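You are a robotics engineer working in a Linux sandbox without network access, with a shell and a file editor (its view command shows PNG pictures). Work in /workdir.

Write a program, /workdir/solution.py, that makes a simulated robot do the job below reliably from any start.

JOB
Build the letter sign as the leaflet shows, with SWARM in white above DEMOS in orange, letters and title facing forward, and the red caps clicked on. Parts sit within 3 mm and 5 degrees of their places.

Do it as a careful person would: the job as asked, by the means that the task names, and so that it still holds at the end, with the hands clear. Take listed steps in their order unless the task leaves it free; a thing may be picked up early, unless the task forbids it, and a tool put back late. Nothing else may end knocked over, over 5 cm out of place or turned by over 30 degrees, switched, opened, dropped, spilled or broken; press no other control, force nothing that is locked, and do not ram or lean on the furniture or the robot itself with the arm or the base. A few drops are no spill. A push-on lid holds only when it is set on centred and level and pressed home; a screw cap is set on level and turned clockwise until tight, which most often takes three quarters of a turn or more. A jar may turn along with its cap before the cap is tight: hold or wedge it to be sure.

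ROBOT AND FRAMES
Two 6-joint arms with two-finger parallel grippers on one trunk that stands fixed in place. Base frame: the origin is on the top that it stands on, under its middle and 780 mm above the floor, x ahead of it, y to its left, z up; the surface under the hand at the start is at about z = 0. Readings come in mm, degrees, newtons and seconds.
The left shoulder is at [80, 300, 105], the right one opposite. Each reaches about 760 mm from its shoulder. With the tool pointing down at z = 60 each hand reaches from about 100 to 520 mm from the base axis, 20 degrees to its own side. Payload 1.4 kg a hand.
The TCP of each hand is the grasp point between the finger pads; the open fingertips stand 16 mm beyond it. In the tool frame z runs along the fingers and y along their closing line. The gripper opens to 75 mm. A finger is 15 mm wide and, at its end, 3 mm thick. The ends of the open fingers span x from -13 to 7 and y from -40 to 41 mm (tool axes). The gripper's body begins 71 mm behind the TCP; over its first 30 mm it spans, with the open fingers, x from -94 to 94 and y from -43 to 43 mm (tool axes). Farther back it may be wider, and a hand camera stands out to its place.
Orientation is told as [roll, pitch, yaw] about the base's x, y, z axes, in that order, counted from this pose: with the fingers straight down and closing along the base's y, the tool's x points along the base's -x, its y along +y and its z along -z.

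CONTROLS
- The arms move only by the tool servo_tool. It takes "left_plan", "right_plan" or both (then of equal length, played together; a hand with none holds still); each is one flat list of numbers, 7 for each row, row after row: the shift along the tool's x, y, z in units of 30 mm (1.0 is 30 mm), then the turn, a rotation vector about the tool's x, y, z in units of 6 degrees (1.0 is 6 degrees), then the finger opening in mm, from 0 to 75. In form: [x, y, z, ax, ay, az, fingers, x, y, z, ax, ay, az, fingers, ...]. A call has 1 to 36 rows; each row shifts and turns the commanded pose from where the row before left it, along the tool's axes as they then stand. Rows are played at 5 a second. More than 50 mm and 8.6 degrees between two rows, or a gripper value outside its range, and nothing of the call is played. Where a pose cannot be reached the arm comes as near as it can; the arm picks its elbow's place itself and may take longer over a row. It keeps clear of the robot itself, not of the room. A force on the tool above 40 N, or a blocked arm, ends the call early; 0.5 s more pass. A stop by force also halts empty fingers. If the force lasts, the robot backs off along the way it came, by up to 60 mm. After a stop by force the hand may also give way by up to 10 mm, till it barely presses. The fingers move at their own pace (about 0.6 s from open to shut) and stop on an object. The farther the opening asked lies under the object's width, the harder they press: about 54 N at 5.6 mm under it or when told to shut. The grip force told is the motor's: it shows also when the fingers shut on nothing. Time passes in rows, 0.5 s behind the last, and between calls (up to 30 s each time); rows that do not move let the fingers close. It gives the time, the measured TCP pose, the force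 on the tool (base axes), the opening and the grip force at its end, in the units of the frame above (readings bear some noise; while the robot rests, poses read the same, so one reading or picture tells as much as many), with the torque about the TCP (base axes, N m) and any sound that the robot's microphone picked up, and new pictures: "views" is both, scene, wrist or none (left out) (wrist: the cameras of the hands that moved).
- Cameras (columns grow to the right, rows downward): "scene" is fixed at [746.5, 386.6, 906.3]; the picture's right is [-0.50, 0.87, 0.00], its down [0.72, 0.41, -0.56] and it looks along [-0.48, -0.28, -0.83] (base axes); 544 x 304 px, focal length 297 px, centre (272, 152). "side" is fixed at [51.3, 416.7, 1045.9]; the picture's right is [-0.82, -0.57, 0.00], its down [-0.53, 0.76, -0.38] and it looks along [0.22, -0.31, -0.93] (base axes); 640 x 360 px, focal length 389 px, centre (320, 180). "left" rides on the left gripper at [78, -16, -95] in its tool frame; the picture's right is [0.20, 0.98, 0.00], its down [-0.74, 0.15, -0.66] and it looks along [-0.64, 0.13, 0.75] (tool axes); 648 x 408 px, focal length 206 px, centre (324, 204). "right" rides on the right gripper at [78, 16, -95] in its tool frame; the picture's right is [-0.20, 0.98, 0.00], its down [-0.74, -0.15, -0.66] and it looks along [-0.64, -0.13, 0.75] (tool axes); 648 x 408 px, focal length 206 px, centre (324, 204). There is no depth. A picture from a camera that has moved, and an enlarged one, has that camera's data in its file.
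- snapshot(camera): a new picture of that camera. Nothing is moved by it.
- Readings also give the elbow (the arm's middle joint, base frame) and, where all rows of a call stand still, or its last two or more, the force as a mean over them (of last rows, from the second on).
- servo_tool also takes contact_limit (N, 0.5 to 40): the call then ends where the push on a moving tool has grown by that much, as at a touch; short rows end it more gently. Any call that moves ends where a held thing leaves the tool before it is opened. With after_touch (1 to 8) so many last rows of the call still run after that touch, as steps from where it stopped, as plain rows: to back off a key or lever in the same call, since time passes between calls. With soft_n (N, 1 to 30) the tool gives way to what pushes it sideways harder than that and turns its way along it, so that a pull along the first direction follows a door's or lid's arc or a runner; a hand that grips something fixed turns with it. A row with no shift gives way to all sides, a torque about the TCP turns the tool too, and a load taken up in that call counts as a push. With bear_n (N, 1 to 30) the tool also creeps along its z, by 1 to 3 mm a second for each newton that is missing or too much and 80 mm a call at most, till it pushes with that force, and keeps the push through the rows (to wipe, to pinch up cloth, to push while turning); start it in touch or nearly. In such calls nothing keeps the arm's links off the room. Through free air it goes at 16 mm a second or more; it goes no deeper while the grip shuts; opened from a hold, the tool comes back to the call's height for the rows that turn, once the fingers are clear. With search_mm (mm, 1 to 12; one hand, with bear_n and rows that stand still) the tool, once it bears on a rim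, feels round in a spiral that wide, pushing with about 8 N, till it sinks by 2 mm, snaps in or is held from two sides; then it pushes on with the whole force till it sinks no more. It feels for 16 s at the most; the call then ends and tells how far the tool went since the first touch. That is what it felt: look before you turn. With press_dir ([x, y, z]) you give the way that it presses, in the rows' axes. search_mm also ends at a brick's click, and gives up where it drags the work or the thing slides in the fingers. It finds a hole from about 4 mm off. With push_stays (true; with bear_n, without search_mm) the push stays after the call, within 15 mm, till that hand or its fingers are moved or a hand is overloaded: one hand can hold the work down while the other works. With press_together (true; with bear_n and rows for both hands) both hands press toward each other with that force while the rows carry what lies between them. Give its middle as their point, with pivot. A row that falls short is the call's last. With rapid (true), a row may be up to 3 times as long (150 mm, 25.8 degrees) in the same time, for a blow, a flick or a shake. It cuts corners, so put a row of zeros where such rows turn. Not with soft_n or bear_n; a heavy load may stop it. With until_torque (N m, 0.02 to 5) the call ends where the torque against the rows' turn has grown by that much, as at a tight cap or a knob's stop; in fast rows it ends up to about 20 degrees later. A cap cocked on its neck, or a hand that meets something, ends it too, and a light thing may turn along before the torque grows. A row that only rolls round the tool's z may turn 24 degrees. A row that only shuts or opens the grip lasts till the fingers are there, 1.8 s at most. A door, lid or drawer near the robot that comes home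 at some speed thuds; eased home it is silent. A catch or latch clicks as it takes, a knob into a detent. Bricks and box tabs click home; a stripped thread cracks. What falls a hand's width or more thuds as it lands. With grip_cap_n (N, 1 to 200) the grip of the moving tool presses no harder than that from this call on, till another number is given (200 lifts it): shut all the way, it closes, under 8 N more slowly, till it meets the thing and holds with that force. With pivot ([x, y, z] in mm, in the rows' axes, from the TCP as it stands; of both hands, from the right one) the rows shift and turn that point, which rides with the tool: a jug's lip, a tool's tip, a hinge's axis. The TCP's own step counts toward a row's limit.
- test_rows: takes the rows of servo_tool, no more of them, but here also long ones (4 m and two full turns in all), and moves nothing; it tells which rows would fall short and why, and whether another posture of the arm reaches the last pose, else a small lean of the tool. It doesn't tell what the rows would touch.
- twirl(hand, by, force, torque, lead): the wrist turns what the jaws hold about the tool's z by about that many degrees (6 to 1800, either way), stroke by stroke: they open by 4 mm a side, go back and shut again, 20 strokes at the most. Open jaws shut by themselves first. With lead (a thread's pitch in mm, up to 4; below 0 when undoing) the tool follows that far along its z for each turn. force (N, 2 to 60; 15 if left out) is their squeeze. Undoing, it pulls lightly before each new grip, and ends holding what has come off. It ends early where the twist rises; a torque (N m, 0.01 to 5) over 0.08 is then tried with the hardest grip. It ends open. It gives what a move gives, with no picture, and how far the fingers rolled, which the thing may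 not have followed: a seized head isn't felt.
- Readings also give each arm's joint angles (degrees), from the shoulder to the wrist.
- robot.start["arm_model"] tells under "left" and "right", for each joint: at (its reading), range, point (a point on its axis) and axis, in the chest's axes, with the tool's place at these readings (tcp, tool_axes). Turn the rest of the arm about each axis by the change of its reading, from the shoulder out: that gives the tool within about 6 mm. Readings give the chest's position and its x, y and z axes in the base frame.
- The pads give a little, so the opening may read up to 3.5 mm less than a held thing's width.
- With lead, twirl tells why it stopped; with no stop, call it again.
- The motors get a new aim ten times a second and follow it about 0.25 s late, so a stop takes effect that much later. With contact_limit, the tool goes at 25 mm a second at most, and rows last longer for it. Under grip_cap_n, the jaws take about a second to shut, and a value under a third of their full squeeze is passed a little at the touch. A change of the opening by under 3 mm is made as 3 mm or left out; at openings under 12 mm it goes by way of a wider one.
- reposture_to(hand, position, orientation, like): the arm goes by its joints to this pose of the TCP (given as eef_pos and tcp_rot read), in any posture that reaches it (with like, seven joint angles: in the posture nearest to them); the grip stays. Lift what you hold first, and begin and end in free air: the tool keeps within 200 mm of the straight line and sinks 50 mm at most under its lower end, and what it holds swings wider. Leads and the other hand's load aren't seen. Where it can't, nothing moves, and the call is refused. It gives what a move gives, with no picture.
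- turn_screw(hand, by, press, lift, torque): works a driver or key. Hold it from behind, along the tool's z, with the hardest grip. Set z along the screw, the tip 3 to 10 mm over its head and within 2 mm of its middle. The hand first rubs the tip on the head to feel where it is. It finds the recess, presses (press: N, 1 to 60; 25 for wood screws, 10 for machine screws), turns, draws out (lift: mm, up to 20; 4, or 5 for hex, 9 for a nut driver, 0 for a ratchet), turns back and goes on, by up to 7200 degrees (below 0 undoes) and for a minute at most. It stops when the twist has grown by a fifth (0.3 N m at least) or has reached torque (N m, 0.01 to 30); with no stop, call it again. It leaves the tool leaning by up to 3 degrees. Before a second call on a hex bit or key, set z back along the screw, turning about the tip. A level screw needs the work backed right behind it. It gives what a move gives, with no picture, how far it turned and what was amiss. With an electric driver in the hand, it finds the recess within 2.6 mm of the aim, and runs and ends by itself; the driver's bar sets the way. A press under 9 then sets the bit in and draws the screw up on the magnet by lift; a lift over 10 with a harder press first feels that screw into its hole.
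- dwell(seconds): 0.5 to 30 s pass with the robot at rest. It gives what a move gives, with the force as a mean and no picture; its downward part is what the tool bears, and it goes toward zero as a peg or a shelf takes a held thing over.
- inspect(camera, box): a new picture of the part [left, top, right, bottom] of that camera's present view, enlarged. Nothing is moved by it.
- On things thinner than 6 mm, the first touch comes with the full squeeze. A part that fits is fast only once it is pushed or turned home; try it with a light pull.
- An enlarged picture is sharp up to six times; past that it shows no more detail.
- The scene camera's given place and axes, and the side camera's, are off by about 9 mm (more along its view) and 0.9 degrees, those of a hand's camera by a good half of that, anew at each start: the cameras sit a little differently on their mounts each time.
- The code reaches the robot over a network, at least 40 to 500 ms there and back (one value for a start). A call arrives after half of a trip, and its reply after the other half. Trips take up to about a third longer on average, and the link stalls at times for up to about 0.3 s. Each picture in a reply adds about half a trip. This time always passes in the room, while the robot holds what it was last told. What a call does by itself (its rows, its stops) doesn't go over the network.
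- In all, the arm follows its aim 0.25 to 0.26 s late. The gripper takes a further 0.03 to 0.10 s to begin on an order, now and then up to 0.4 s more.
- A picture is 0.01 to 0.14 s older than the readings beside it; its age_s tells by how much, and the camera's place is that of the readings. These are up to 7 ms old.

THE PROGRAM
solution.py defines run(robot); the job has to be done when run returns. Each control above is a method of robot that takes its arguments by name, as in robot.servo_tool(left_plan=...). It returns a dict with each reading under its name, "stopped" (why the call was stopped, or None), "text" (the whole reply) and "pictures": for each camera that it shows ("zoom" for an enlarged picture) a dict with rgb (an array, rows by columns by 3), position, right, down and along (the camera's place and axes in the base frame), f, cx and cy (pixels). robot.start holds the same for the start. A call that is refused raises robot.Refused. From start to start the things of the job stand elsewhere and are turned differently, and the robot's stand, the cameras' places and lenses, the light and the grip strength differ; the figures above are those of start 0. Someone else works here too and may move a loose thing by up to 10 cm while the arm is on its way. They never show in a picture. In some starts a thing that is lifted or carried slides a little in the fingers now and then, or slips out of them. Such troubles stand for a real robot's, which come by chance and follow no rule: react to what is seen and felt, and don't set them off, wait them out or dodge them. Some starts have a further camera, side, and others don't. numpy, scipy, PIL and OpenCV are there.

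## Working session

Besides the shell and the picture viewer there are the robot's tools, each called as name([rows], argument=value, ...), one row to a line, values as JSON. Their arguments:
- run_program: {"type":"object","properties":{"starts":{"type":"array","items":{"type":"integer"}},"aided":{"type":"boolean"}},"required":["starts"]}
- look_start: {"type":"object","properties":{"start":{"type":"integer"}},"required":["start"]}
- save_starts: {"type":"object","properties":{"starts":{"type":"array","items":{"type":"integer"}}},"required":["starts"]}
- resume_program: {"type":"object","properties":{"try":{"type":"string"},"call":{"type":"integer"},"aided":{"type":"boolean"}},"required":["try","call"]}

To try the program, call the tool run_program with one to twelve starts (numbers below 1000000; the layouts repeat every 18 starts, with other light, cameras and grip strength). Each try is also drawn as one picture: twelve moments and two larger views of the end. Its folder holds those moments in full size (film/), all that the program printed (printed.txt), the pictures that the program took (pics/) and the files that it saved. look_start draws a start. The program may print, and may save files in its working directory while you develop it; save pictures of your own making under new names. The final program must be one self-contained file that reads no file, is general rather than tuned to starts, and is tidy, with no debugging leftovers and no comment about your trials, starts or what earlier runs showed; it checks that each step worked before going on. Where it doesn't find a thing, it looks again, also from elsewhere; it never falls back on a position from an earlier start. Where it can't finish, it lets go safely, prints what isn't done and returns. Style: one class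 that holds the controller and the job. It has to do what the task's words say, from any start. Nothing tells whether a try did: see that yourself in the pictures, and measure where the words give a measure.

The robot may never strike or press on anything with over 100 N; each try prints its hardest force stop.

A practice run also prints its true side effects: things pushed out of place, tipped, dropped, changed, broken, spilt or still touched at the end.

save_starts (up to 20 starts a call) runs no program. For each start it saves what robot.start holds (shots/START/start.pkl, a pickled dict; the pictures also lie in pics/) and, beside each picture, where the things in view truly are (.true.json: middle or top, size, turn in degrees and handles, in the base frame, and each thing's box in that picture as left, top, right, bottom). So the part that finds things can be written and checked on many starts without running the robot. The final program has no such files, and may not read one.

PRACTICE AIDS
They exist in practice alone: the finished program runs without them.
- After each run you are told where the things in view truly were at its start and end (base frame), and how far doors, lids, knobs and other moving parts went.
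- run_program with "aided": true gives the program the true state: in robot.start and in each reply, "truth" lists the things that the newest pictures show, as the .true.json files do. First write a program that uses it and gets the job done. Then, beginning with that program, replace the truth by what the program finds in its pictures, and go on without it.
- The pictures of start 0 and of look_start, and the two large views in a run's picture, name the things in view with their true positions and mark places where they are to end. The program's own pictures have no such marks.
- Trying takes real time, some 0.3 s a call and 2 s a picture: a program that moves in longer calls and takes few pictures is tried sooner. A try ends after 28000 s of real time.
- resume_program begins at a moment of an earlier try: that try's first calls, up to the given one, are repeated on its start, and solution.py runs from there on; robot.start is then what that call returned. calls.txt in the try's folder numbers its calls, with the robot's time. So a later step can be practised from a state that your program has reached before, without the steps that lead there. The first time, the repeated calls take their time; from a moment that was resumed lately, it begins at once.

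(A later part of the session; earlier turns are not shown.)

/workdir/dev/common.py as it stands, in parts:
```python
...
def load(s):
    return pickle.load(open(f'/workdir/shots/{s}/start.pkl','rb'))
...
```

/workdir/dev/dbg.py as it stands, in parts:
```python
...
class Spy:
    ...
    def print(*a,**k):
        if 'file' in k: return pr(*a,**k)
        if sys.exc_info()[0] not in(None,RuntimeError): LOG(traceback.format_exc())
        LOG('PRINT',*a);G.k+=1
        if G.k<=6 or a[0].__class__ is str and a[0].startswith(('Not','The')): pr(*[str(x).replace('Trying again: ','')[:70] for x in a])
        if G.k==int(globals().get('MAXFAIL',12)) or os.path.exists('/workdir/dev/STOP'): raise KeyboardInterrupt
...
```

```bash
cd /workdir; sed -n '55,200p' runs/024_start14/log.txt | cut -c1-230; echo ......; sed -n '586,700p' runs/024_start14/log.txt | cut -c1-230
```

```text
[114 135s] IDENT wM@[381 387  33] yaw75 tilt0 -> wM@[381 387  33] yaw75 tilt0 [26, 43, 54] wM 216/0.72 wM 213/0.70 wA -38/0.29
[114 135s] IDENT title@[ 430 -146   20] yaw90 tilt0 -> title@[ 430 -146   20] yaw89 tilt0 [34, 59, 68] title 126/0.79 title -212/0.45
[114 135s] IDENT riser@[ 465 -246   55] yaw0 tilt0 -> riser@[ 465 -246   55] yaw0 tilt0 [37, 60, 65] riser 207/0.77
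[114 135s] IDENT riser@[ 465 -171   55] yaw0 tilt0 -> riser@[ 465 -171   55] yaw0 tilt0 [38, 61] riser 133/0.73
[114 135s] IDENT oM@[257 409  33] yaw90 tilt0 -> oM@[257 409  33] yaw-90 tilt0 [27, 44, 71] oM 148/0.65 oM 146/0.64 oD -71/0.27
[114 135s] IDENT oS@[379 314  33] yaw155 tilt0 -> oS@[379 315  33] yaw155 tilt0 [28, 50, 55] oS 122/0.60 oS 41/0.47 oO 24/0.44
[114 135s] SEAT 1 title cpu 38
[114 135s] SEARCH cap None
[115 143s]  travel left [-50  17 -21 -12   4  57] [290  -7 191] err [ 0.1 -0.5  1.5 -1.  -0.4  0.1]
[117 146s]  travel left [-70 -23  19 -22  19  32] [171  99 193] err [-0.2  0.2 -0.4  0.5 -0.   0.1]
[119 148s]  travel left [-14 -14  12 -10  -9 -17] [262 234 191] err [ 0.2 -0.   0.1 -0.   0.  -0.2]
[121 152s]  travel left [-13 -18  18 -16  16 -65] [301 329 198] err [-0.   0.6 -0.4  0.3 -0.   0.4]
[123 155s]  travel left [-45 -10  10 -24  -6 -83] [309  99 197] err [-0.1  0.3  0.1 -0.3  0.2 -0. ]
[125 157s]  travel left [-70  -6   7 -22  -4 -98] [210   7 196] err [ 0.3  0.1  0.   0.2 -0.2 -0.3]
[127 161s]  travel left [  -2  -17   17  -23    9 -107] [355 356 213] err [-0.1 -0.4  0.   0.2 -0.2  0.2]
[129 163s]  travel left [-19  14 -17 -10 -11 -89] [424 190 196] err [-0.1 -0.2  0.   0.1  0.1  0.2]
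[131 167s]  travel left [  8 -22   5 -22   0   0] [315 331 265] err [ 0.   0.1 -0.4  0.4  0.  -0.2]
[131 167s]  REJOIN [-0.  -0.2 -0.3  0.5 -0.5 -0.3]
[133 170s]  travel right [ 22 -32  15 -15  16 -23] [ 209 -173  249] err [ 0.3 -0.3  0.1 -0.2 -0.2 -0. ]
[135 174s]  travel right [-11 -14  23 -23  43 -62] [ 313 -209  220] err [-0.1  0.1  0.1 -0.1  0.1  0. ]
[137 176s]  travel right [-26  -2  12 -24  28 -81] [ 394 -338  201] err [-0.   0.3  0.  -0.1  0.3  0.2]
[139 179s]  travel right [ 38  -9  10 -17 -31 -98] [ 329 -153  197] err [-0.3 -0.2  0.6 -0.4  0.3  0.6]
[141 183s]  travel right [ -8 -22   5 -22   0   0] [ 316 -336  272] err [ 0.6 -0.1 -0.2  0.2 -0.7 -0.7]
[141 183s]  REJOIN [ 0.3 -0.8  0.9 -1.   0.4  0.5]
[143 186s]  travel left [ -3  21 -24 -19   7   7] [465 287 185] err [-0.  -0.8  1.2 -0.3 -0.3 -0.2]
[145 188s]  travel left [ -2  -1   7 -52 -24  26] [456 202 224] err [-0.   0.3 -0.4  0.3  0.4 -0.2]
[147 192s]  travel left [ 11   4  -4 -10 -33 -89] [389 308 193] err [-0.   0.   0.5 -0.9  0.2  0.3]
[149 196s]  travel left [  2  25 -26 -22  45 -43] [473 449 233] err [ 0.   0.  -0.1 -0.1 -0.3 -0.1]
[151 199s]  travel left [ -3  21 -24 -19   7   7] [469 288 186] err [-0.1  0.5 -0.7  0.5  0.3 -0. ]
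[153 202s]  travel left [ 15   0  -3 -30   0  33] [423 365 223] err [ 0.   0.5 -0.7  0.5 -0.  -0. ]
[155 205s]  travel left [ 11  12 -13 -29  18  50] [469 393 201] err [-0.1 -0.  -0.3  0.6 -0.1 -0. ]
[157 208s]  travel left [ 15   6 -14 -26  34 -18] [387 487 262] err [-0.   0.5 -0.6  0.6 -0.1  0.4]
[159 211s]  travel left [ 21  11 -16 -42  13 -68] [470 533 268] err [-0.   0.   0.   0.3  0.2  0.3]
[161 215s]  travel left [-14 -14  12 -10  -9 -17] [265 235 194] err [ 0.4  0.4 -1.   0.4  0.1 -0.5]
[163 218s]  travel left [-58  13 -15 -19   9  42] [260 -19 196] err [-0.2  0.  -0.3  0.2  0.   0.1]
[165 220s]  travel left [-47  -7   7 -10 -18  19] [174  88 199] err [ 0.1 -0.1 -0.2  0.   0.1  0.1]
[167 223s]  travel left [-43  24 -25 -11 -30  47] [276 -41 208] err [ 0.2 -0.   0.1 -0.4 -0.2 -0.4]
[169 226s]  travel left [-11   5  -5 -11 -15  61] [351 160 203] err [-0.2 -0.2  0.2  0.3 -0.   0.2]
[171 229s]  travel left [-62  26 -32 -12  -4  84] [ 223 -117  203] err [-0.3  0.3 -0.1 -0.2  0.1  0.2]
[173 231s]  travel left [-37  42 -50 -15 -35  89] [ 393 -106  230] err [ 0.1  1.  -1.9  0.2  0.1 -0.2]
[175 235s]  travel left [ 39  -1   4 -18 -29  37] [350 395 214] err [ 0.1  0.1 -0.1 -0.  -0.1  0. ]
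[177 239s]  travel left [ 71  -8  20 -10 -41  73] [269 461 206] err [ 0.6  0.   0.   0.2  0.1 -0.6]
[179 241s]  travel left [ 41   4   8 -21 -36  88] [392 408 199] err [-0.  -0.2  0.1  0.2 -0.2  0. ]
[181 245s]  travel left [-17 -27  20 -10  15  46] [237 256 191] err [-0.   0.1 -0.1  0.1 -0.   0. ]
[183 249s]  travel left [-58  23 -27 -21  19  52] [314 -61 191] err [ 0.  -0.5  0.9 -0.2 -0.2  0.2]
[185 253s]  travel left [  2  25  -1 -38  45  -9] [442 433 100] err [ 0.1 -0.1  0.3 -0.3 -0.2  0.2]
[188 257s]  travel left [ 21  37 -28 -10  -3 -83] [449 483  99] err [-0.1 -0.3  0.1 -0.   0.2  0.3]
[190 257s] IDENT cap@[401 480   9] yaw-4 tilt0 -> cap@[400 480   9] yaw-4 tilt0 [109, 111] cap 2/0.41 cap -6/0.34 cap -8/0.30
[190 257s] GRASP title title@[ 429 -146   20] yaw90 tilt0 right cost 6.8 w14.0 lean 6 at [ 1.  0. 30.]
[191 262s]  travel left [  8 -22   5 -22   0   0] [315 331 263] err [ 0.3 -0.1  0.3 -0.1 -0.3 -0.4]
[191 262s]  REJOIN [-0.8 -0.3  0.1 -0.5  1.2  0.9]
[193 268s]  travel right [ 32  39 -24 -10  -6  59] [ 431 -142   71] err [-0.1  0.5 -0.5  0.3 -0.   0.2]
[194 268s]  see#112 f206 title 0.64 d [-0.9  0.9  0.2  0.1  0.  -0.3] tool [-0.9 -0.9  0.1  0.1  0.  -0.1] rail83 rail67 base56 oE46 oO33 wA41 wS53 riser71 riser68
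[195 268s]  see#113 f506 title 0.67 d [ 0.1  0.1 -0.   0.1 -0.   0. ] tool [-0. -0. -0.  0. -0.  0.] rail87 rail68 base58 wA69 wS71 riser72
[195 268s]  miss 2.05
[196 269s]  glide [-2.  -1.1 -3.6] err [-0.9  0.5 -4. ] [-0.5  0.1 -0.1] q [ 0.1  0.4  0.3 -0.2  0.2 -0. ] F [1.2, 1.0, -0.6] lead [-0.1  0.2  1.7]
[197 269s]  see#114 f489 title 0.65 d [-0.  -0.  -0.   0.1  0.  -0. ] tool [-0.  0. -0.  0. -0.  0.] rail93 rail78 base53 wA76 wS71 riser69
[197 269s]  miss 1.45
[198 271s]  glide [  1.   -3.8 -26.8] err [-0.1  0.9  3. ] [-0.2 -0.   0.3] q [ 0.   0.2 -1.   1.   0.1 -0.3] F [0.4, -0.3, 0.6] lead [-0.1  0.1  1.2]
[199 272s]  glide [ 0.1 -0.9 -3. ] err [-1.   0.  -1.2] [-0.2  0.  -0. ] q [ 0.   0.1  0.2 -0.   0.1 -0.1] F [1.6, 1.5, 0.1] lead [0.  0.1 1.4]
[201 274s]  fingers 0 -> 13.0 59.1
[202 275s]  glide [ 0.  0. 28.] err [-1.  -0.3  0.6] [-0.1  0.1 -0. ] q [ 0.  -0.1  0.1  0.2  0.  -0. ] F [-0.3, -1.0, -1.3] lead [0.1 0.1 1.3]
[202 275s] PLACE stage [125. -70.   0.] tilt 0 lean 6
[203 281s]  travel right [ 66  10  26 -29   3 -34] [127 -69  42] err [-0.1 -0.1 -0.2  0.1 -0.3  0.1]
[204 281s]  see#115 f206 title -1.00 d [ 0.  0.  0.  0.  0. -0.] tool [-0.3  0.1  0.  -0.1 -0.1  0. ] board53 oE64 oO53
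[205 281s]  see#116 f420 title 0.70 d [-0.  -0.2  0.1 -0.1  0.  -0. ] tool [-0. -0.  0. -0. -0. -0.] board57 base69 oE74 oO55
[206 283s]  glide [-1.5 -0.7 -9.1] err [ 0.3 -0.8  0.8] [ 0.1 -0.2 -0. ] q [-0.  -0.3  0.1  0.1 -0.2  0. ] F [-0.6, 0.0, 0.3] lead [-0.1  0.1  1.1]
[207 284s]  glide [-0.3  0.8 -6.8] err [-0.2 -0.6  3.2] [-0. -0. -0.] q [-0.  -0.4 -0.3  0.7  0.   0.1] F [1.0, -0.7, 3.3] lead [-0.1  0.2  0.6]
[210 286s]  fingers 24.0 -> 24.2 0.0
[211 288s]  glide [ 2.5  1.4 26.8] err [-0.9 -0.6 -0.3] [0.1 0.1 0.1] q [ 0.1 -0.   0.2  0.   0.  -0.2] F [-0.3, -0.2, -0.6] lead [0.  0.3 0.7]
[211 288s] GRASP title title@[125 -71  14] yaw30 tilt0 left cost 1.6 w14.0 lean 0 at [ 0.  0. 30.]
[212 291s]  travel right [ -8 -22   5 -22   0   0] [ 316 -338  270] err [-0.   0.1 -0.   0.1 -0.5 -0.4]
[212 291s]  REJOIN [-0.7 -0.5  0.1 -0.6  0.7  0.6]
[214 296s]  travel left [-75  20   6 -28   0 102] [123 -70  58] err [-0.2 -0.2  0.4 -0.2 -0.1  0.1]
[215 296s]  see#117 f206 title 0.78 d [ 0.5  0.1 -0.2  2.1 -0.7  0.6] tool [-0.2  0.9 -0.3  0.  -0.1  0.1] rail71 board59 base51 oE63 oO56 wA55 wS46 riser42 riser39
[216 296s]  see#118 f532 title 0.68 d [-0.1  0.1 -0.   0.2  0.2 -0.1] tool [ 0.1 -0.   0.  -0.  -0.  -0. ] base52 oE61
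[216 296s]  miss 3.24
[217 298s]  glide [ 2.5 -2.6 -4.9] err [-0.7  0.7 -0.8] [-0.1  0.   0.1] q [-0.  -0.   0.2 -0.1 -0.1 -0. ] F [-1.0, 2.6, 0.4] lead [ 0.4 -0.4  0.2]
[218 298s]  see#119 f518 title 0.61 d [ 0.5  0.2  0.1 -0.5 -0.  -0. ] tool [ 0.4 -0.4  0.1 -0.   0.   0. ] base70 oE73
[218 298s]  miss 0.81
[219 300s]  glide [  0.6   0.8 -22. ] err [-0.2  0.7 -1.3] [-0.1  0.  -0. ] q [ 0.   0.   0.3 -0.2 -0.1 -0. ] F [0.2, -0.2, 0.3] lead [ 0.4 -0.5  0.4]
[221 302s]  fingers 0 -> 13.0 59.4
[222 303s]  glide [ 0.  0. 16.] err [-0.4  1.1 -1. ] [ 0.  0. -0.] q [-0.  -0.2  0.5 -0.3 -0.   0. ] F [-0.1, 1.0, -1.6] lead [ 0.5 -0.6  0.5]
[222 303s] PLACE title [237.  79.  12.] tilt 0 lean 0
[222 303s] PRINT Trying again: no clear way was found
[222 303s] PLACE title [237.  79.  12.] tilt 0 lean 0
[222 303s] PRINT Trying again: no clear way was found
[222 303s] PLACE stage [125. -70.   0.] tilt 0 lean 0
[222 303s] PRINT Trying again: no clear way was found
[222 303s] PLACE stage [125. -70.   0.] tilt 0 lean 0
[222 303s] PRINT Trying again: no clear way was found
[222 303s] PLACE stage [125.  65.   0.] tilt 0 lean 0
[222 303s] PRINT Trying again: no clear way was found
[222 303s] PLACE stage [125.  65.   0.] tilt 0 lean 0
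[222 303s] PRINT Trying again: no clear way was found
[222 303s] PLACE stage [155. -25.   0.] tilt 0 lean 0
[222 303s] PRINT Trying again: no clear way was found
[222 303s] PLACE stage [155. -25.   0.] tilt 0 lean 0
[222 303s] PRINT Trying again: no clear way was found
[222 303s] PLACE stage [170.  35.   0.] tilt 0 lean 0
[222 303s] PRINT Trying again: no clear way was found
[222 303s] PLACE stage [170.  35.   0.] tilt 0 lean 0
[222 303s] PRINT Trying again: no clear way was found
[222 303s] PLACE stage [170.  35.   0.] tilt 0 lean 0
[223 328s]  travel left [-61   9  24 -35   0  59] [171  35  40] err [ 0.2 -0.1  0.2 -0.3  0.1  0.1]
[224 328s]  see#120 f206 title -1.00 d [-0.  0. -0.  0.  0. -0.] tool [ 0.2  0.1 -0.2  0.2  0.   0. ] board62 base55 oE59 oO50 wA44 wS54 wR48 oM43
[225 328s]  see#121 f464 title 0.64 d [ 0.   0.1  0.4 -0.1  0.3 -0.2] tool [-0.1 -0.1  0.  -0.  -0.  -0. ] board62 base57
[226 330s]  glide [-1.2 -0.4 -7.8] err [0.8 0.2 0.5] [-0.   0.  -0.1] q [ 0.2  0.  -0.2  0.2 -0.  -0.1] F [0.5, 0.3, 0.4] lead [ 0.4 -0.6  0.6]
[227 331s]  glide [-0.8 -0.2 -6.5] err [ 0.8 -0.9  1.9] [ 0. -0. -0.] q [ 0.   0.1 -0.5  0.5  0.  -0. ] F [-0.3, 0.3, 3.5] lead [ 0.3 -0.5  0.3]
[230 334s]  fingers 24.0 -> 24.2 0.1
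[231 335s]  glide [-0.1 -0.  27. ] err [ 0.6 -1.2 -1.9] [-0. -0. -0.] q [-0.   0.4 -0.  -0.4  0.   0. ] F [0.0, 0.4, -1.4] lead [ 0.2 -0.3  0.6]
[231 335s] GRASP title title@[171  34  14] yaw0 tilt0 right cost 2.0 w14.0 lean 6 at [ 1. -0. 30.]
[232 338s]  travel left [  8 -22   5 -22   0   0] [317 328 264] err [-0.7  0.2 -0.2 -0.   0.5  0.9]
[232 338s]  REJOIN [-0.3 -0.5  0.   0.1  0.   0.2]
[234 345s]  travel right [ 76  19   7 -24   4 106] [175  34  58] err [ 0.1  0.1 -0.1  0.  -0.1 -0.1]
[235 345s]  see#122 f206 title 0.62 d [-2.   0.8  0.3 -0.1  0.9  0.8] tool [ 0.6  0.1  0.1 -0.1  0.  -0. ] board57 base72
[236 345s]  see#123 f489 title 0.64 d [-0.   0.1  0.1  0.2 -0.  -0.2] tool [ 0. -0.  0. -0. -0.  0.] base62
[236 345s]  miss 1.60
[237 347s]  glide [ -4.5   0.5 -27.2] err [-0.3  0.8 -0.5] [0.  0.3 0.1] q [ 0.2  0.1 -0.  -0.2 -0.3 -0.3] F [-0.2, -0.4, 1.6] lead [ 0.  -0.1  0.1]
[239 349s]  fingers 0 -> 13.0 59.3
[240 350s]  glide [ 0.  0. 16.] err [-0.1 -0.6 -1.6] [-0.5 -0.1 -0. ] q [-0.   0.4 -0.2  0.3  0.   0.1] F [-0.2, 0.1, -1.2] lead [ 0.  -0.1  0.4]
[240 350s] PLACE title [237.  79.  12.] tilt 0 lean 6
[241 354s]  travel right [ 67  40 -28 -16   1  25] [237  78  69] err [-0.  -0.1  0.   0.1  0.2  0.2]
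[242 354s]  see#124 f206 title -1.00 d [ 0. -0.  0. -0.  0.  0.] tool [-0.1 -0.3  0.2 -0.   0.1 -0. ] rail66 rail68 board88 base81 cap87
[243 354s]  see#125 f441 title 0.69 d [-0.1  0.1  0.1  0.   0.2  0.1] tool [-0.   0.   0.1  0.   0.   0. ] rail72 rail95 base82
[244 356s]  glide [-0.3 -0.2 -8.9] err [-0.1 -0.9 -1.1] [-0.2  0.1 -0.1] q [-0.1 -0.1  0.4 -0.2  0.1  0.2] F [0.8, -0.1, 0.8] lead [ 0.5 -0.2  0.4]
[245 356s]  see#126 f436 title 0.70 d [-0.   0.   0.   0.   0.1 -0. ] tool [ 0.1  0.   0.2 -0.1  0.   0. ] rail73 base84
[246 357s]  glide [ 0.1  0.9 -2.2] err [ 0.1 -0.7 -2.6] [-0.3  0.4  0. ] q [-0.1  0.4 -0.   0.1  0.1  0.1] F [1.3, -1.8, 0.4] lead [ 0.5 -0.   1.1]
[247 357s]  see#127 f432 title 0.70 d [-0.  0. -0.  0.  0. -0.] tool [ 0.1 -0.1  0.  -0.   0.  -0. ] rail75 base86
[247 357s]  miss 0.98
[248 358s]  glide [-0.3  0.8  1.2] err [ 0.6 -0.  -1.5] [-0.1  0.1 -0. ] q [-0.1  0.2 -0.  -0.   0.   0.1] F [1.0, 0.2, -0.4] lead [ 0.4 -0.   1.4]
[249 358s]  see#128 f432 title 0.69 d [-0.  0. -0.  0. -0.  0.] tool [-0.1  0.  -0.1  0.   0.  -0. ] rail74 base84
[249 358s]  miss 0.53
[250 360s]  glide [ -0.5  -0.1 -13.1] err [0.7 0.5 2.8] [ 0.  -0.1  0. ] q [-0.1 -0.  -0.6  0.5  0.   0. ] F [0.3, 1.5, 0.6] lead [ 0.3 -0.1  1. ]
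[250 360s]  height 1.41
[250 360s]  height 1.41
[250 360s]  height 1.41
[253 363s]  fingers 20.0 -> 20.0 0.0
[254 364s]  glide [ 0.1 -2.6 26.9] err [ 0.7 -0.6 -0.5] [-0.   0.1 -0. ] q [-0.1  0.   0.1 -0.  -0.   0.1] F [-0.7, -0.3, -1.4] lead [ 0.2 -0.   1. ]
[255 364s]  see#129 f206 title 0.50 d [-0.4  0.3  0.1  0.3  0.1 -1. ] tool [ 0.4  0.3  0.1 -0.   0.1  0. ] rail66 rail68 base65 cap84
[256 364s]  see#130 f489 title 0.53 d [-0.1  0.   0.   0.2 -0.  -0. ] tool [-0. -0. -0. -0.  0. -0.] rail77 base85
[256 364s] VERIFY title [-0.   0.   0.   0.4 -0.1 -1. ] ok
[256 364s] SEAT 2 left riser cpu 77
[256 364s] GRASP left riser riser@[ 465 -171   55] yaw0 tilt0 right cost 5.1 w24 lean 6 at [-0. -1. 64.]
[257 372s]  travel right [  9  31 -22  -9   5 -97] [ 465 -177  124] err [ 0.   0.2 -0.7  0.6  0.   0. ]
[258 372s]  see#131 f206 riser 0.75 d [-0.6 -0.2 -0.  -0.1  0.2 -0.3] tool [ 0.   0.1 -0.  -0.2  0.1 -0.1] rail56 rail61 board34 base66 oE69 oO52 wA58 wS49 riser66
......
[552 744s] SEAT 10 white S cpu 96
[552 744s] GRASP white S wS@[ 362 -142   33] yaw69 tilt0 right cost 6.9 w21.8 lean 24 at [-1.  0. 44.]
[553 750s]  travel left [  8 -22   5 -22   0   0] [316 329 266] err [-0.4  0.1 -0.5  0.2  0.2  0.3]
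[553 750s]  REJOIN [-0.7 -0.2  0.1 -0.4  0.2  0.2]
[555 754s]  travel right [ 24   5  18 -38  16  45] [ 357 -159   90] err [-0.   0.2 -0.2 -0.1  0.2  0.1]
[556 754s]  see#236 f206 wS 0.45 d [-0.  -0.6  0.4 -0.1 -0.   0.2] tool [ 0.4  0.9  0.2 -0.   0.  -0. ] rail56 rail48 board52 base49 oE52 oD9 oO83 cap79 cap65 cap53 wA60 wW32 wR29 title69 riser68 oM14 cap39
[557 754s]  see#237 f513 wS 0.57 d [ 0.1 -0.1  0.1  0.1 -0.2 -0.1] tool [-0.   0.   0.1 -0.   0.  -0. ] rail95 rail62 board93 base61 oE82 wA72 riser82
[557 754s]  miss 1.23
[558 756s]  glide [  5.6  15.6 -40. ] err [-0.4  1.1  0.5] [-0.2 -0.4 -0.3] q [-0.  -0.2  0.2 -0.2  0.4  0.2] F [-0.5, 0.9, -0.2] lead [-0.1 -0.3 -0.1]
[560 758s]  fingers 0 -> 21.6 59.4
[561 759s]  glide [ 0.  0. 12.] err [-0.8 -0.3 -1.3] [ 0.1 -0.1 -0.1] q [ 0.  -0.2  0.6 -0.5  0.   0. ] F [0.5, 0.3, -0.3] lead [ 0.  -0.2  0.1]
[561 759s] PLACE stage [125. -70.   0.] tilt 0 lean 24
[562 766s]  travel right [ 78 -15  44 -49 -14 -29] [124 -70  56] err [ 0.3  0.1 -0.   0.1 -0.1 -0.2]
[563 766s]  see#238 f206 wS -1.00 d [ 0.  0.  0. -0.  0.  0.] tool [ 0.7 -0.  -0.2 -0.1  0.  -0. ] rail63 rail55 board70 base51 oE73 oD41 oO54 cap54 wA57 wW53 wR43 riser63 oM27 cap39
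[564 766s]  see#239 f410 wS 0.62 d [ 0.9 -0.2  0.2 -0.2 -0.9  0. ] tool [ 0.1  0.  -0.2 -0.  -0.  -0. ] rail67 board51 base62 oE71 oD41 cap60 wW49 wR53 riser79 oM39 cap55
[565 767s]  glide [ 1.5  0.8 -7.9] err [-0.2  0.5  1. ] [ 0.1 -0.4 -0.1] q [ 0.4 -0.2 -0.  -0.  -0.5 -0.2] F [-0.8, 0.7, 1.0] lead [ 0.4 -0.2  0.1]
[566 768s]  glide [ 0.2 -0.5 -7. ] err [0.4 0.3 3.4] [-0.1 -0.2  0.2] q [-0.1 -0.5 -0.4  0.6  0.  -0. ] F [-1.1, 0.2, 5.8] lead [ 0.4 -0.2  0.1]
[569 771s]  fingers 31.8 -> 31.5 0.0
[570 773s]  glide [-11.  -11.3  35.7] err [ 0.4 -1.3 -0.3] [-0.1  0.3 -0.3] q [-0.3 -0.1  0.1  0.2  0.4  0.6] F [1.1, -0.5, -0.3] lead [0.4 0.  0.2]
[570 773s] GRASP white S wS@[125 -69  27] yaw45 tilt0 left cost 0.5 w21.8 lean 6 at [-0.  0. 44.]
[571 776s]  travel right [ -8 -22   5 -22   0   0] [ 315 -339  271] err [-0.6 -0.7  0.6 -0.4  0.3  0.3]
[571 776s]  REJOIN [ 0.6 -0.7  0.7 -0.6 -0.6 -0.5]
[573 782s]  travel left [-89  34 -20 -12   5 -48] [120 -72  83] err [-0.3 -0.1  0.5 -0.3 -0.   0.6]
[574 782s]  see#240 f206 wS 0.49 d [-1.1  0.1  0.1 -3.5 -0.1  0.3] tool [-0.5  0.3 -0.2  0.  -0.1  0.1] rail75 board32 base67 oE59 oO51 cap89 wA58 riser64
[575 782s]  see#241 f565 wS 0.31 d [-0.1 -0.1  0.  -0.  -0.   0.1] tool [ 0.  0.  0. -0.  0.  0.] 
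[575 782s]  miss 2.03
[576 784s]  glide [-2.   1.9 -3.9] err [-1.3 -0.2 -0.1] [ 0.  -0.1  0.1] q [-0.2 -0.   0.  -0.1 -0.1  0.1] F [0.3, -2.0, -0.7] lead [ 0.6 -0.1  0.2]
[577 784s]  see#242 f554 wS 0.46 d [ 2.2 -0.5 -0.1 -0.9 -0.1 -0.3] tool [-0.  -0.  -0.   0.1 -0.   0. ] 
[577 784s]  miss 3.11
[578 785s]  glide [ 2.6  2.1 -3. ] err [-0.5  0.1  0.1] [ 0.1 -0.1 -0. ] q [-0.  -0.   0.   0.  -0.1  0.1] F [-0.5, -1.9, 0.9] lead [ 0.7 -0.1  0.2]
[579 785s]  see#243 f550 wS 0.47 d [-0.1 -0.  -0.  -0.2  0.  -0. ] tool [ 0.1  0.  -0.   0.   0.   0. ] board69 base81
[579 785s]  miss 0.37
[580 786s]  glide [  4.5   0.7 -31.8] err [ 12.9 -17.8  13. ] [-5.6 -1.  -0.6] q [ 0.6 -0.8 -1.5 -2.5  3.2 -0.7] F [1.7, -4.1, 4.0] lead [ 0.7 -0.1  0.2]
[581 788s]  glide [-12.9  17.8 -13. ] err [ 12.9 -17.5  12.7] [-5.6 -1.  -0.6] q [ 0.6 -0.8 -1.4 -2.5  3.3 -0.6] F [2.2, -1.9, 4.6] lead [ 0.7 -0.1  0.2]
[582 790s]  glide [-12.9  17.5 -12.7] err [ 13.  -17.4  12.2] [-5.7 -0.9 -0.6] q [ 0.6 -0.8 -1.3 -2.7  3.3 -0.6] F [2.6, -2.9, 5.0] lead [ 0.7 -0.1  0.2]
[582 790s] PRINT Trying again: the fingers met something beside the white S
[582 790s] ABORT
[582 790s] END cpu 101
```

```bash
cd /workdir/dev; cat t12.py; cat par.sh; cat mk.sh; cat ed.py; cat rep.py; ls
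```

```text
import pickle,time,sys
from sol import *
from common import load
cv2.setNumThreads(1)
np.set_printoptions(precision=0,suppress=True,linewidth=170)
KINDS={k.name:k for k in KIT+[BOARD]}
def world(s):
    fr,doubt,vp,arms=pickle.load(open(f'/tmp/all{s}.pkl','rb'));B=SignBuilder(Record(start=load(s)))
    for i,(par,step,err,kn,sc) in enumerate(fr):
        if i>=len(B.frames):
            B.parts.append(B.add_frame(None,step,0,kind=KINDS[kn],sure=True,strikes=0,fresh=False))
            if kn=='board': B.board=B.parts[-1]
            if kn=='base': B.seats[0].part=B.parts[-1]
        B.frames[i].step,B.frames[i].error=step,err
    B.doubt=doubt;p=B.pose(B.board);B.site=p@HALF_TURNS[int(p[0,1]<0)];B.floor=0;B.half_width=590
    return B
if __name__=='__main__':
  for s in map(int,sys.argv[1:]):
    B=world(s);t=time.time();out=[]
    for seat in B.seats[1:]:
        txt=''
        try:
            for hop in range(7):
                if not B.loose(seat.kind): txt='none';break
                B.seat=seat;g=B.next_grasp();txt+='' if g.part.kind is seat.kind else '!'+g.part.kind.name[-3:];arm,part=g.arm,g.part;tool=B.pose(part)@g.pose
                B.busy=arm;B.set_joints(arm,B.joints_for(arm,tool));B.settle(part,arm.tool,B.pose(part)@g.alike,0);arm.holds,arm.width=part,g.width
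                pl=B.choose_place(arm);t2=B.tool_for(arm,pl);arm.holds=None
                txt+=f'{arm.side[0]}{g.cost:.0f}'+(f'/{180-tilt_of(tool):.0f}>{180-tilt_of(t2):.0f}' if max(180-tilt_of(tool),180-tilt_of(t2))>14 else '')
                if pl.seat:
                    txt+='^' if pl.local[2,3] else '';B.settle(part,seat.on.part,B.goal(seat),0);seat.part=part;break
                txt+=f'@{pl.rest[0,3]:.0f},{pl.rest[1,3]:.0f} ';B.settle(part,None,pl.rest,0)
        except RuntimeError as e: txt+='FAIL '+str(e)[:20]
        if not seat.part:
            B.busy.holds=None
            if not B.loose(seat.kind): B.parts.append(B.add_frame(None,np.eye(4),0,kind=seat.kind))
            p=B.loose(seat.kind)[0];B.settle(p,seat.on.part,B.goal(seat),0);seat.part=p
        out+=[seat.name.split()[-1][:3]+':'+txt]*(txt.count('@')>1 or 'FAIL' in txt or '!' in txt)
    print(s,f'{time.time()-t:.0f}s',' '.join(out),flush=True)
#!/bin/bash
export OMP_NUM_THREADS=1 OPENBLAS_NUM_THREADS=1
cd /workdir/src; ./build.sh; cd ../dev
python3 $1 0 1 2 3 4 5 6 7 8 > /tmp/a.txt 2>&1 & python3 $1 9 10 11 12 13 14 15 16 17 > /tmp/b.txt 2>&1; wait; cat /tmp/a.txt /tmp/b.txt
#!/bin/bash
# usage: mk.sh LAST [RESUME]
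/workdir/src/build.sh; cd /workdir
(echo 'import os;os.environ["OMP_NUM_THREADS"]=os.environ["OPENBLAS_NUM_THREADS"]="1"'; cat dev/sol.py dev/hooks.py; echo "LAST=${1:-99};RESUME='$2';SAVE=True") > solution.py; cp solution.py dev/dbg.py; python3 -m pyflakes dev/sol.py 2>/dev/null; python3 -c "import solution"
import os;os.chdir('/workdir/src')
def sub(f,a,b,n=1):
    s=open(f).read();assert a in s,(f,a);open(f,'w').write(s.replace(a,b) if n==0 else s.replace(a,b,n))
def cut(f,a,b,new):
    s=open(f).read();i=s.index(a);j=s.index(b,i) if b else len(s);open(f,'w').write(s[:i]+new+s[j:])
P1,P2,P3,P4,P5,P6,P7,P8,P9=sorted(f for f in os.listdir('.') if f[0]=='p' and f.endswith('.py'));H='/workdir/dev/hooks.py'
from dbg import *
import dbg,json,glob
class Fake:
    Refused=KeyError
    def __init__(s,start): s.start=start
def load_views(B,run,nos):
    d=f'/workdir/runs/{run}/';fs=sorted(glob.glob(d+'pics/*zoom*.png'));L={int(l.split()[0]):l.split() for l in open(d+'views.txt')};views=[]
    for n in nos:
        j=json.load(open(fs[n-1][:-4]+'.json'));j['rgb']=cv2.imread(fs[n-1])[...,::-1];l=L[n];arm=B.arms[l[1]=='right']
        v=open_view(j,arm=arm,joints=np.array(l[3:],float),mount=arm.lens.mount,opening=float(l[2]));v.image*=arm.gains;mask_hand(v);B.revisit(v);v.no=n;views.append(v)
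    return views
def surveyed(run):
    s=int(run.split('start')[1]);import os
    B=SignBuilder(Fake(pickle.load(open(f'/workdir/shots/{s%18}/start.pkl','rb'))))
    n=sum(1 for l in open(f'/workdir/runs/{run}/log.txt').read().split('IDENT')[0].split('\n') if 'travel' in l and '-22   5 -22   0   0' not in l)
    views=load_views(B,run,range(1,n+1))
    for arm in B.arms:
        own=[v for v in views if v.arm is arm];arm.lens.mount,arm.gains=find_mount(own),white_balance(own)
        for v in own: v.mount,v.image=arm.lens.mount,v.image*arm.gains;mask_hand(v)
    B.half_width=590;B.find_large_parts(views);return B,views
def spy_judge():
    J=[];j0=dbg.judge
    def jj(*a):
        J.append(j0(*a));return J[-1]
    dbg.judge=jj;return J
def show(J,n=6):
    print(' ',[f"{short(x.kind)} {x.score:.2f}/{x.merit:.0f}@{carry(x.pose,x.kind.shape.middle).round().astype(int)}t{tilt_of(x.pose):.0f}" for x in sorted(J,key=lambda x:-x.score)[:n]]);J.clear()
a1.py
a2.py
a3.py
c1.pkl
c1.py
c1.txt
c2.pkl
c2.py
c3.py
c4.py
c5.py
common.py
dbg.py
e1.py
e2.py
e3.py
e4.py
e5.py
e6.py
e7.py
e_.py
ed.py
f1.py
f2.py
f3.py
f4.pkl
f4.py
g1.py
hooks.py
kin0.py
l1.py
ld.py
lib0.py
m1.py
mk.sh
mo.py
mont.py
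off.py
par.sh
plot.py
q.py
rep.py
s1.pkl
s1.py
s2.pkl
s2.py
s3.py
s4.py
shapes0.py
shapes1.py
sol.py
st.py
st2.py
t1.py
t10.py
t11.py
t12.py
t13.py
t14.py
t15.py
t16.py
t17.py
t18.py
t19.py
t2.py
t20.py
t3.py
t4.py
t5.py
t6.py
t7.py
t8.py
t9.py
v1.py
vis0.py
x1.py
x1a.py
x1b.py
x1c.py
x2.py
x3.py
```

```bash
cd /workdir; for s in 18 30; do echo == $s; grep -n -B6 -A3 "fell short" runs/024_start$s/log.txt | cut -c1-200; done
```

```text
== 18
427-[414 566s]  glide [ 0.5  2.8 -7.1] err [ 0.2 -0.6  2.8] [-0.  -0.3  0.1] q [-0.1 -0.8 -0.1  0.6  0.  -0. ] F [0.1, -0.7, -0.2] lead [2.  1.6 0.6]
428-[415 567s]  glide [-0.2  0.6 -8.8] err [-0.2  0.2  2.8] [-0.1 -0.4  0. ] q [ 0.  -0.8 -0.1  0.4  0.   0. ] F [-0.2, -2.0, 3.4] lead [2.  1.6 0.2]
429-[418 570s]  fingers 60.0 -> 60.5 0.1
430-[419 572s]  glide [-12.4 -21.8  24.5] err [ 1.7  4.5 -1.5] [-0.2 -0.5  0.1] q [-0.2  1.2  0.2 -2.   0.2  0.2] F [0.5, -0.1, -0.7] lead [ 1.8 -0.1  0.5]
431-[419 572s] GRASP white S wS@[170 560  27] yaw150 tilt0 left cost 0.8 w21.8 lean 6 at [-0.  0. 44.]
432-[420 573s]  REJOIN [-20.8  37.5 -41.2  50.5  17.3 -72.9]
433:[421 574s] PRINT Trying again: the arm fell short of its goal
434-[422 574s]  glide [ -5.7 -10.2  10.9] err [  5.6  10.2 -10.9] [-0.  0. -0.] q [-1.2  4.7  1.  -5.8  0.8  0.9] F [0.2, 1.2, 0.0] lead [0. 0. 0.]
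435-[422 574s] GRASP white S wS@[170 560  27] yaw150 tilt0 left cost 1.0 w21.8 lean 6 at [-0.  0. 44.]
436-[423 579s]  REJOIN [ 0.2 -2.9  0.4  2.3 -0.8 -1.1]
437:[424 580s] PRINT Trying again: the arm fell short of its goal
438-[425 581s]  glide [ 1.6 -0.4 15.9] err [-1.4  0.2 -3.8] [-0.2  0.  -0. ] q [ 0.3  0.3  0.6 -0.7  0.  -0.2] F [-0.7, 0.4, -0.9] lead [ 0.2 -0.   1.4]
439-[425 581s] GRASP white S wS@[170 560  27] yaw150 tilt0 left cost 4.8 w21.8 lean 6 at [-0.  0. 44.]
440-[426 587s]  travel left [ 56   2  24 -27   6 -84] [173 557  83] err [ 0.1  0.2  0.2  0.  -0.   0.1]
== 30
273-[284 327s]  see#139 f206 cap 0.84 d [ 0.4 -0.5  0.3 -0.  -0.1 -0. ] tool [ 0.7  0.   0.3 -0.  -0.  -0. ] rail78 rail57 board95 base80 oS62 wA70 riser68 oD85 wR48
274-[285 327s]  see#140 f482 cap 0.87 d [-0.   0.  -0.  -0.1 -0.1 -0. ] tool [ 0. -0. -0. -0.  0. -0.] rail75 rail73 base78 oS71 riser79
275-[285 327s] VERIFY lower left cap [-0.1  0.1 -0.  -0.1 -0.2 -0. ] ok
276-[285 327s] SEAT 7 upper left cap cpu 53
277-[285 327s] GRASP upper left cap cap@[234 385  15] yaw-6 tilt4 left cost 1.9 w18.0 lean 6 at [ 0.  1. 24.]
278-[286 332s]  REJOIN [ 42.1   2.6   2.9 -20.7  -4.4  49.8]
279:[287 333s] PRINT Trying again: the arm fell short of its goal
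280-[287 333s] GRASP upper left cap cap@[453 268  15] yaw4 tilt0 left cost 2.0 w18.0 lean 6 at [-1. -1. 24.]
281-[288 337s]  travel left [ -3  27  -3 -26   6  60] [449 265  58] err [ 0.2 -0.5  0.7 -0.3 -0.  -0.4]
282-[289 337s]  see#141 f206 cap 0.85 d [ 0.2  0.8 -0.1  0.1  0.2  0. ] tool [ 0.7 -0.2 -0.1  0.2  0.1 -0. ] board62 oM74 cap84 cap78 wM71 wW73 oD67
--
607-[573 724s]  glide [ -6.6   0.8 -25.5] err [ 5.8 -0.8 21.1] [ 0.1 -0.1  0.2] q [-0.1 -1.1 -4.4  5.3 -0.1 -0.1] F [1.9, 0.0, 0.1] lead [ 0.3 -0.1  0.3]
608-[574 726s]  glide [ -5.8   0.8 -21.1] err [ 5.3 -0.7 21.4] [0.1 0.  0.1] q [-0.1 -1.1 -4.4  5.5 -0.1 -0.1] F [0.2, 0.6, 0.4] lead [ 0.3 -0.1  0.3]
609-[575 728s]  glide [ -5.3   0.7 -21.4] err [ 6.1 -0.7 21.5] [ 0.1 -0.   0.1] q [-0.1 -0.9 -4.5  5.5 -0.1 -0.1] F [-0.3, -0.3, 0.8] lead [ 0.3 -0.1  0.3]
610-[575 728s] PRINT Trying again: the fingers met something beside the white R
611-[576 728s]  glide [ 0.9 -0.   3.9] err [ 6.7 -0.2 20.2] [-0.  -0.1  0.1] q [-0.  -0.1 -4.8  4.8  0.  -0.1] F [-0.3, 0.0, -0.3] lead [ 0.3 -0.1  0.3]
612-[577 730s]  REJOIN [-0.6 -0.7  5.4 -4.2 -0.3  1. ]
613:[578 731s] PRINT Trying again: the arm fell short of its goal
614-[579 733s]  travel left [-22   2  14 -11   0   9] [270 212 127] err [ 0.1  0.1 -0.1 -0.  -0.2 -0.2]
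615-[582 735s]  REJOIN [ 3.2 -2.8  2.3 -1.2  1.3 -2.2]
616-[583 736s]  travel left [  9 -32  43 -17  14  -3] [187 352 108] err [-2.8  2.  -1.7  0.5 -0.8  1.9]
--
633-[599 762s]  glide [-1.5 -0.8 -7.8] err [1.9 0.4 1.8] [ 0.   0.6 -0.5] q [ 0.6  0.4 -0.7  0.9 -0.1 -0.1] F [-0.2, 0.5, 1.9] lead [-2.1 -1.5 -2.8]
634-[602 765s]  fingers 60.0 -> 60.0 0.2
635-[603 766s]  glide [ 7.3 -4.1 21.4] err [ 0.6 -0.4  0. ] [ 0.1  0.4 -0.3] q [ 0.2  0.5 -0.4  0.3 -0.2  0. ] F [0.3, 0.5, -0.5] lead [-2.2 -1.4 -2.8]
636-[603 766s] GRASP white R wR@[127 126  13] yaw-120 tilt89 left cost 12.9 w50.0 lean 35 at [ 0. 13. 17.]
637-[603 766s]  REJOIN [ 0.1 -1.4  0.2 -0.2  0.7 -0.4]
638-[605 779s]  REJOIN [-5.9 11.3  2.8 -6.9 -2.6 -3.5]
639:[606 780s] PRINT Trying again: the arm fell short of its goal
640-[606 780s] GRASP white R wR@[127 126  13] yaw-120 tilt89 left cost 13.0 w50.0 lean 47 at [ 0. 11. 20.]
641-[607 793s]  travel left [-106  -35   62  -42   46   63] [109 134  46] err [-0.4  0.4  0.2 -0.5 -0.1  0.3]
642-[608 793s]  see#252 f206 wR 0.66 d [ 0.5  1.8 -0.6  2.1  0.5 -0.4] tool [ 0.2  0.   0.6 -0.   0.1 -0.1] rail61 rail51 board62 base50 oM52 oO41 oE51 oS38 cap69 wA34 wM80 wW48 wS30 title47 riser23 r
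```

```bash
cd /workdir; sed -n '412,426p' runs/024_start18/calls.txt | cut -c1-400; echo; sed -n '280,290p' runs/024_start30/calls.txt | cut -c1-400;  sed -n '262,278p' runs/024_start30/log.txt | cut -c1-200; ls runs/024_start30 | grep -v jpg | grep -v state
```

```text
412 564.2 s inspect
413 564.5 s inspect
414 566.0 s servo_tool
415 567.3 s servo_tool
416 568.2 s servo_tool
417 569.0 s servo_tool
418 570.3 s servo_tool
419 571.7 s servo_tool
420 572.7 s servo_tool
421 573.5 s reposture_to
422 574.4 s servo_tool
423 578.8 s servo_tool
424 579.7 s reposture_to
425 580.9 s servo_tool
426 587.0 s servo_tool

280 323.5 s servo_tool
281 324.2 s servo_tool
282 325.2 s servo_tool
283 326.6 s servo_tool
284 326.6 s inspect
285 326.8 s inspect
286 331.9 s servo_tool
287 332.7 s reposture_to
288 336.6 s servo_tool
289 336.6 s inspect
290 336.8 s inspect
[275 317s]  glide [ -0.4  -0.2 -16.6] err [ 0.2 -0.3  2.8] [-0. -0.  0.] q [-0.  -0.1 -0.6  0.6 -0.  -0. ] F [1.0, -0.3, 4.8] lead [ 0.  -0.1  0.6]
[275 317s]  height 1.30
[275 317s]  height 1.30
[275 317s]  height 1.30
[275 317s]  height 1.30
[276 319s]  height 0.98
[277 320s]  height 0.33
[278 320s]   HEARD snap
[279 323s]  pressed True [-0.2  0.1  0.1]
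[282 325s]  fingers 24.0 -> 24.5 0.0
[283 327s]  glide [ 0.2 -0.2 27. ] err [-0.2 -0.2 -0.5] [0.1 0.  0.1] q [-0.1  0.1 -0.   0.   0.   0. ] F [0.7, 0.2, -1.7] lead [ 0.  -0.1  0.7]
[284 327s]  see#139 f206 cap 0.84 d [ 0.4 -0.5  0.3 -0.  -0.1 -0. ] tool [ 0.7  0.   0.3 -0.  -0.  -0. ] rail78 rail57 board95 base80 oS62 wA70 riser68 oD85 wR48
[285 327s]  see#140 f482 cap 0.87 d [-0.   0.  -0.  -0.1 -0.1 -0. ] tool [ 0. -0. -0. -0.  0. -0.] rail75 rail73 base78 oS71 riser79
[285 327s] VERIFY lower left cap [-0.1  0.1 -0.  -0.1 -0.2 -0. ] ok
[285 327s] SEAT 7 upper left cap cpu 53
[285 327s] GRASP upper left cap cap@[234 385  15] yaw-6 tilt4 left cost 1.9 w18.0 lean 6 at [ 0.  1. 24.]
[286 332s]  REJOIN [ 42.1   2.6   2.9 -20.7  -4.4  49.8]
calls.txt
film
film.png
log.txt
pics
printed.txt
solution.py
views.txt
```

```bash
cd /workdir; cp solution.py /tmp/solution_dev024.py; cat > solution.py <<'E'
def run(robot):
    print(robot.start['text'][:1800]); print(robot.start.get('stopped'))
E
```

```text
(no output)
```

resume_program(try="024_start30", call=286, aided=true)

```text
start 30: the program ran to its end; ended at 332 s after 0 calls; force stops 0; side effects: none; picture: runs/025_start30/film.png
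truly, at the start (base frame, mm): sign base middle [281.0, -18.0, 28.0], turned -90.0 degrees; title block middle [229.0, -256.0, 20.0], turned -123.0 degrees; letter rail middle [394.0, -18.0, 14.0], turned -90.0 degrees; letter rail middle [457.0, -26.0, 14.0], turned 87.0 degrees; square riser middle [457.0, -268.0, 55.0], turned -90.0 degrees; square riser middle [457.0, -343.0, 55.0], turned -90.0 degrees; sign letter s middle [375.0, -335.0, 32.0], turned 89.0 degrees; sign letter w middle [317.0, 312.0, 32.0], turned -90.0 degrees; sign letter a middle [419.0, -289.0, 32.0], turned 90.0 degrees; sign letter r middle [167.0, 302.0, 12.0], turned -91.0 degrees; sign letter m middle [387.0, 238.0, 32.0], turned -8.0 degrees; sign letter d middle [317.0, 227.0, 32.0], turned -90.0 degrees; sign letter e middle [322.0, -244.0, 32.0], turned -18.0 degrees; sign letter m middle [252.0, 312.0, 32.0], turned -90.0 degrees; sign letter o middle [222.0, -345.0, 32.0], turned -156.0 degrees; sign letter s middle [277.0, 210.0, 32.0], turned -88.0 degrees
truly, at the end (base frame, mm): sign base middle [281.0, -18.0, 28.0], turned -90.0 degrees; title block middle [231.0, -18.0, 26.0], turned -90.0 degrees; letter rail middle [319.0, -19.0, 90.0], turned -90.0 degrees; letter rail middle [263.0, -18.0, 30.0], turned 90.0 degrees; square riser middle [319.0, -179.0, 61.0], turned 0.0 degrees; square riser middle [319.0, 143.0, 61.0], turned 0.0 degrees; sign letter s middle [375.0, -335.0, 32.0], turned 89.0 degrees; sign letter w middle [317.0, 312.0, 32.0], turned -90.0 degrees; sign letter a middle [419.0, -289.0, 32.0], turned 90.0 degrees; sign letter r middle [167.0, 302.0, 12.0], turned -91.0 degrees; sign letter m middle [387.0, 238.0, 32.0], turned -8.0 degrees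; sign letter d middle [317.0, 227.0, 32.0], turned -90.0 degrees; sign letter e middle [322.0, -244.0, 32.0], turned -18.0 degrees; sign letter m middle [252.0, 312.0, 32.0], turned -90.0 degrees; sign letter o middle [222.0, -345.0, 32.0], turned -156.0 degrees; sign letter s middle [277.0, 210.0, 32.0], turned -88.0 degrees
time: 331.9
left_eef_pos: [157.4, 308.7, 86.7]
left_tcp_rot: [-3.7, 13.7, -13.6]
left_force: [-0.3, 0.6, 1.3]
left_moment: [0.02, 0.06, 0.0]
left_opening: 27.5
left_finger_force: 0.0
left_joint angles: [0.0, -15.3, 0.0, 130.6, 78.9, 89.6, -13.2]
left_elbow: [10.0, 300.1, 360.1]
left hand out of reach, approached as far as the arm can: row 19 (row 19: the arm would meet the robot's body; short by 3.0 mm and 8.0 degrees)
right_eef_pos: [313.5, -337.1, 263.9]
right_tcp_rot: [-0.3, -38.7, -8.3]
right_force: [-0.6, 0.5, -0.6]
right_moment: [-0.03, 0.0, 0.02]
right_opening: 44.4
right_finger_force: 0.1
right_joint angles: [-8.1, -21.5, 0.0, 94.6, 68.2, 90.4, 0.1]
right_elbow: [-16.1, -288.8, 351.1]
left joints allow a turn about the tool's z of: [100.0, 0.0]
chest position: [-0.1, 0.1, 105.1]
chest axes: [[1.0, 0.0, 0.0], [0.0, 1.0, 0.0], [0.0, 0.0, 1.0]]
None
```

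```bash
cd /workdir; cat runs/023_start13/solution.py | tail -60; head -c 2500 runs/023_start13/printed.txt; ls runs/023_start13
```

```text
    def attempt(self, step):
        """Takes a step, and tells whether it worked. After one that did not, the hand first draws back."""
        try:
            if self.troubled:
                self.troubled, self.floor = False, 0
                self.withdraw(self.busy)
            step()
        except (RuntimeError, ValueError, self.robot.Refused) as error:
            print(f"Trying again: {error}")
            self.troubled = True
        return not self.troubled

    def fill(self, seat):
        self.seat, self.mishaps, troubles = seat, [], 0
        for _ in range(40):
            troubles += not self.attempt(self.advance)
            if seat.part or troubles > 10:
                break
        return bool(seat.part)

    def rest(self):
        """Puts down what the hand still holds, and parks the arm."""
        self.seat = None
        if loaded := self.loaded():
            self.put_down(loaded, self.choose_place(loaded))
        self.travel(self.busy, parked(self.busy.side))

    def build(self):
        surveyed = any(self.attempt(self.survey) for _ in range(3))
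        for _ in range(3 * surveyed):
            if not all(self.fill(seat) for seat in self.seats if not seat.part):
                break
            if self.attempt(self.review) and all(seat.part for seat in self.seats):
                break
        any(self.attempt(self.rest) for _ in range(4))
        undone = [seat.name for seat in self.seats if not seat.part]
        print("Not done: " + ", ".join(undone) if undone else "The sign is built.")


def run(robot):
    SignBuilder(robot).build()

def run(robot):
    B=SignBuilder(robot);arm=B.arms[1];B.rejoin(arm,np.array([0,-10,20,-20,0,0.]));out=[];f=open('log.txt','w')
    rng=np.random.default_rng(1);n=0
    while n<700:
        r,a=rng.uniform(60,230),rng.uniform(-70,70);z=rng.uniform(15,90)
        lean=rng.uniform(0,50)*rng.uniform(0,1)**.5
        tool=shift(60+r*np.cos(a*DEGREE),-300+r*np.sin(a*DEGREE),z)@turn(2,rng.uniform(0,360))@turn(0,lean)@turn(2,rng.uniform(0,360))@DOWN
        q=backward('right',tool)
        if not joint_room(q)>2.5: continue
        if carry(tool,skin_at(40))[:,2].min()<-1: continue
        n+=1;rows=[];aim=arm.aim
        for p in forward('right',np.linspace(arm.command,q,5)[1:]):
            t=to_twist(inverse(aim)@p);aim=p;rows+=[*t[:3]/30,*t[3:]/DEGREE/6,40]
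        try: t=robot.test_rows(right_plan=[float(x) for x in rows])['text']
        except robot.Refused as e: t='REF'+str(e)
        out.append((q,t))
    import pickle;pickle.dump(out,open('out.pkl','wb'))
calls.txt
film
film.png
log.txt
out.pkl
pics
printed.txt
solution.py
```

```bash
cd /workdir; python3 - <<'E'
import pickle,collections,re
o=pickle.load(open('runs/023_start13/out.pkl','rb'))
c=collections.Counter(re.sub(r'[\d.]+','#',t)[:230] for q,t in o)
for k,v in c.most_common(12): print(v,k)
for q,t in o[:40]:
    if 'short' in t: print(q.round(),t[:400]); break
E
```

```text
409 every row is in reach
98 right hand would fall short: row #, # (row #: the arm would meet the robot's body; short by # mm and # degrees; no clear posture reaches the last pose from here)
61 right hand would fall short: row # (row #: the arm would meet the robot's body; short by # mm and # degrees; no clear posture reaches the last pose from here)
31 right hand would fall short: row # (row #: the arm would meet the robot's body; short by # mm and # degrees; no clear posture reaches the last pose from here; it does with the tool turned by [-#, #, #] degrees about the base axes)
30 right hand would fall short: row # (row #: the arm would meet the robot's body; short by # mm and # degrees; no clear posture reaches the last pose from here; it does with the tool turned by [-#, #, -#] degrees about the base axes
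24 right hand would fall short: row # (row #: the arm would meet the robot's body; short by # mm and # degrees; no clear posture reaches the last pose from here; it does with the tool turned by [#, #, #] degrees about the base axes)
8 right hand would fall short: row #, # (row #: the arm would meet the robot's body; short by # mm and # degrees; no clear posture reaches the last pose from here; it does with the tool turned by [-#, #, -#] degrees about the base a
7 right hand would fall short: row # (row #: the arm would meet the robot's body; short by # mm and # degrees; no clear posture reaches the last pose from here; it does with the tool turned by [-#, -#, #] degrees about the base axes
7 right hand would fall short: row #, # (row #: the arm would meet the robot's body; short by # mm and # degrees; no clear posture reaches the last pose from here; it does with the tool turned by [#, #, #] degrees about the base axe
6 right hand would fall short: row #, # (row #: the arm would meet the robot's body; short by # mm and # degrees; no clear posture reaches the last pose from here; it does with the tool turned by [-#, #, #] degrees about the base ax
5 right hand would fall short: row # (row #: the arm would meet the robot's body; short by # mm and # degrees; no clear posture reaches the last pose from here; it does with the tool turned by [-#, -#, -#] degrees about the base axe
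5 right hand would fall short: row # (row #: the arm would meet the robot's body; short by # mm and # degrees; no clear posture reaches the last pose from here; it does with the tool turned by [#, #, -#] degrees about the base axes)
[ -2. -12.  51. -30.  -1.   7.] right hand would fall short: row 3, 4 (row 3: the arm would meet the robot's body; short by 5.0 mm and 1.0 degrees; no clear posture reaches the last pose from here; it does with the tool turned by [-23.0, 19.0, 3.0] degrees about the base axes)
```

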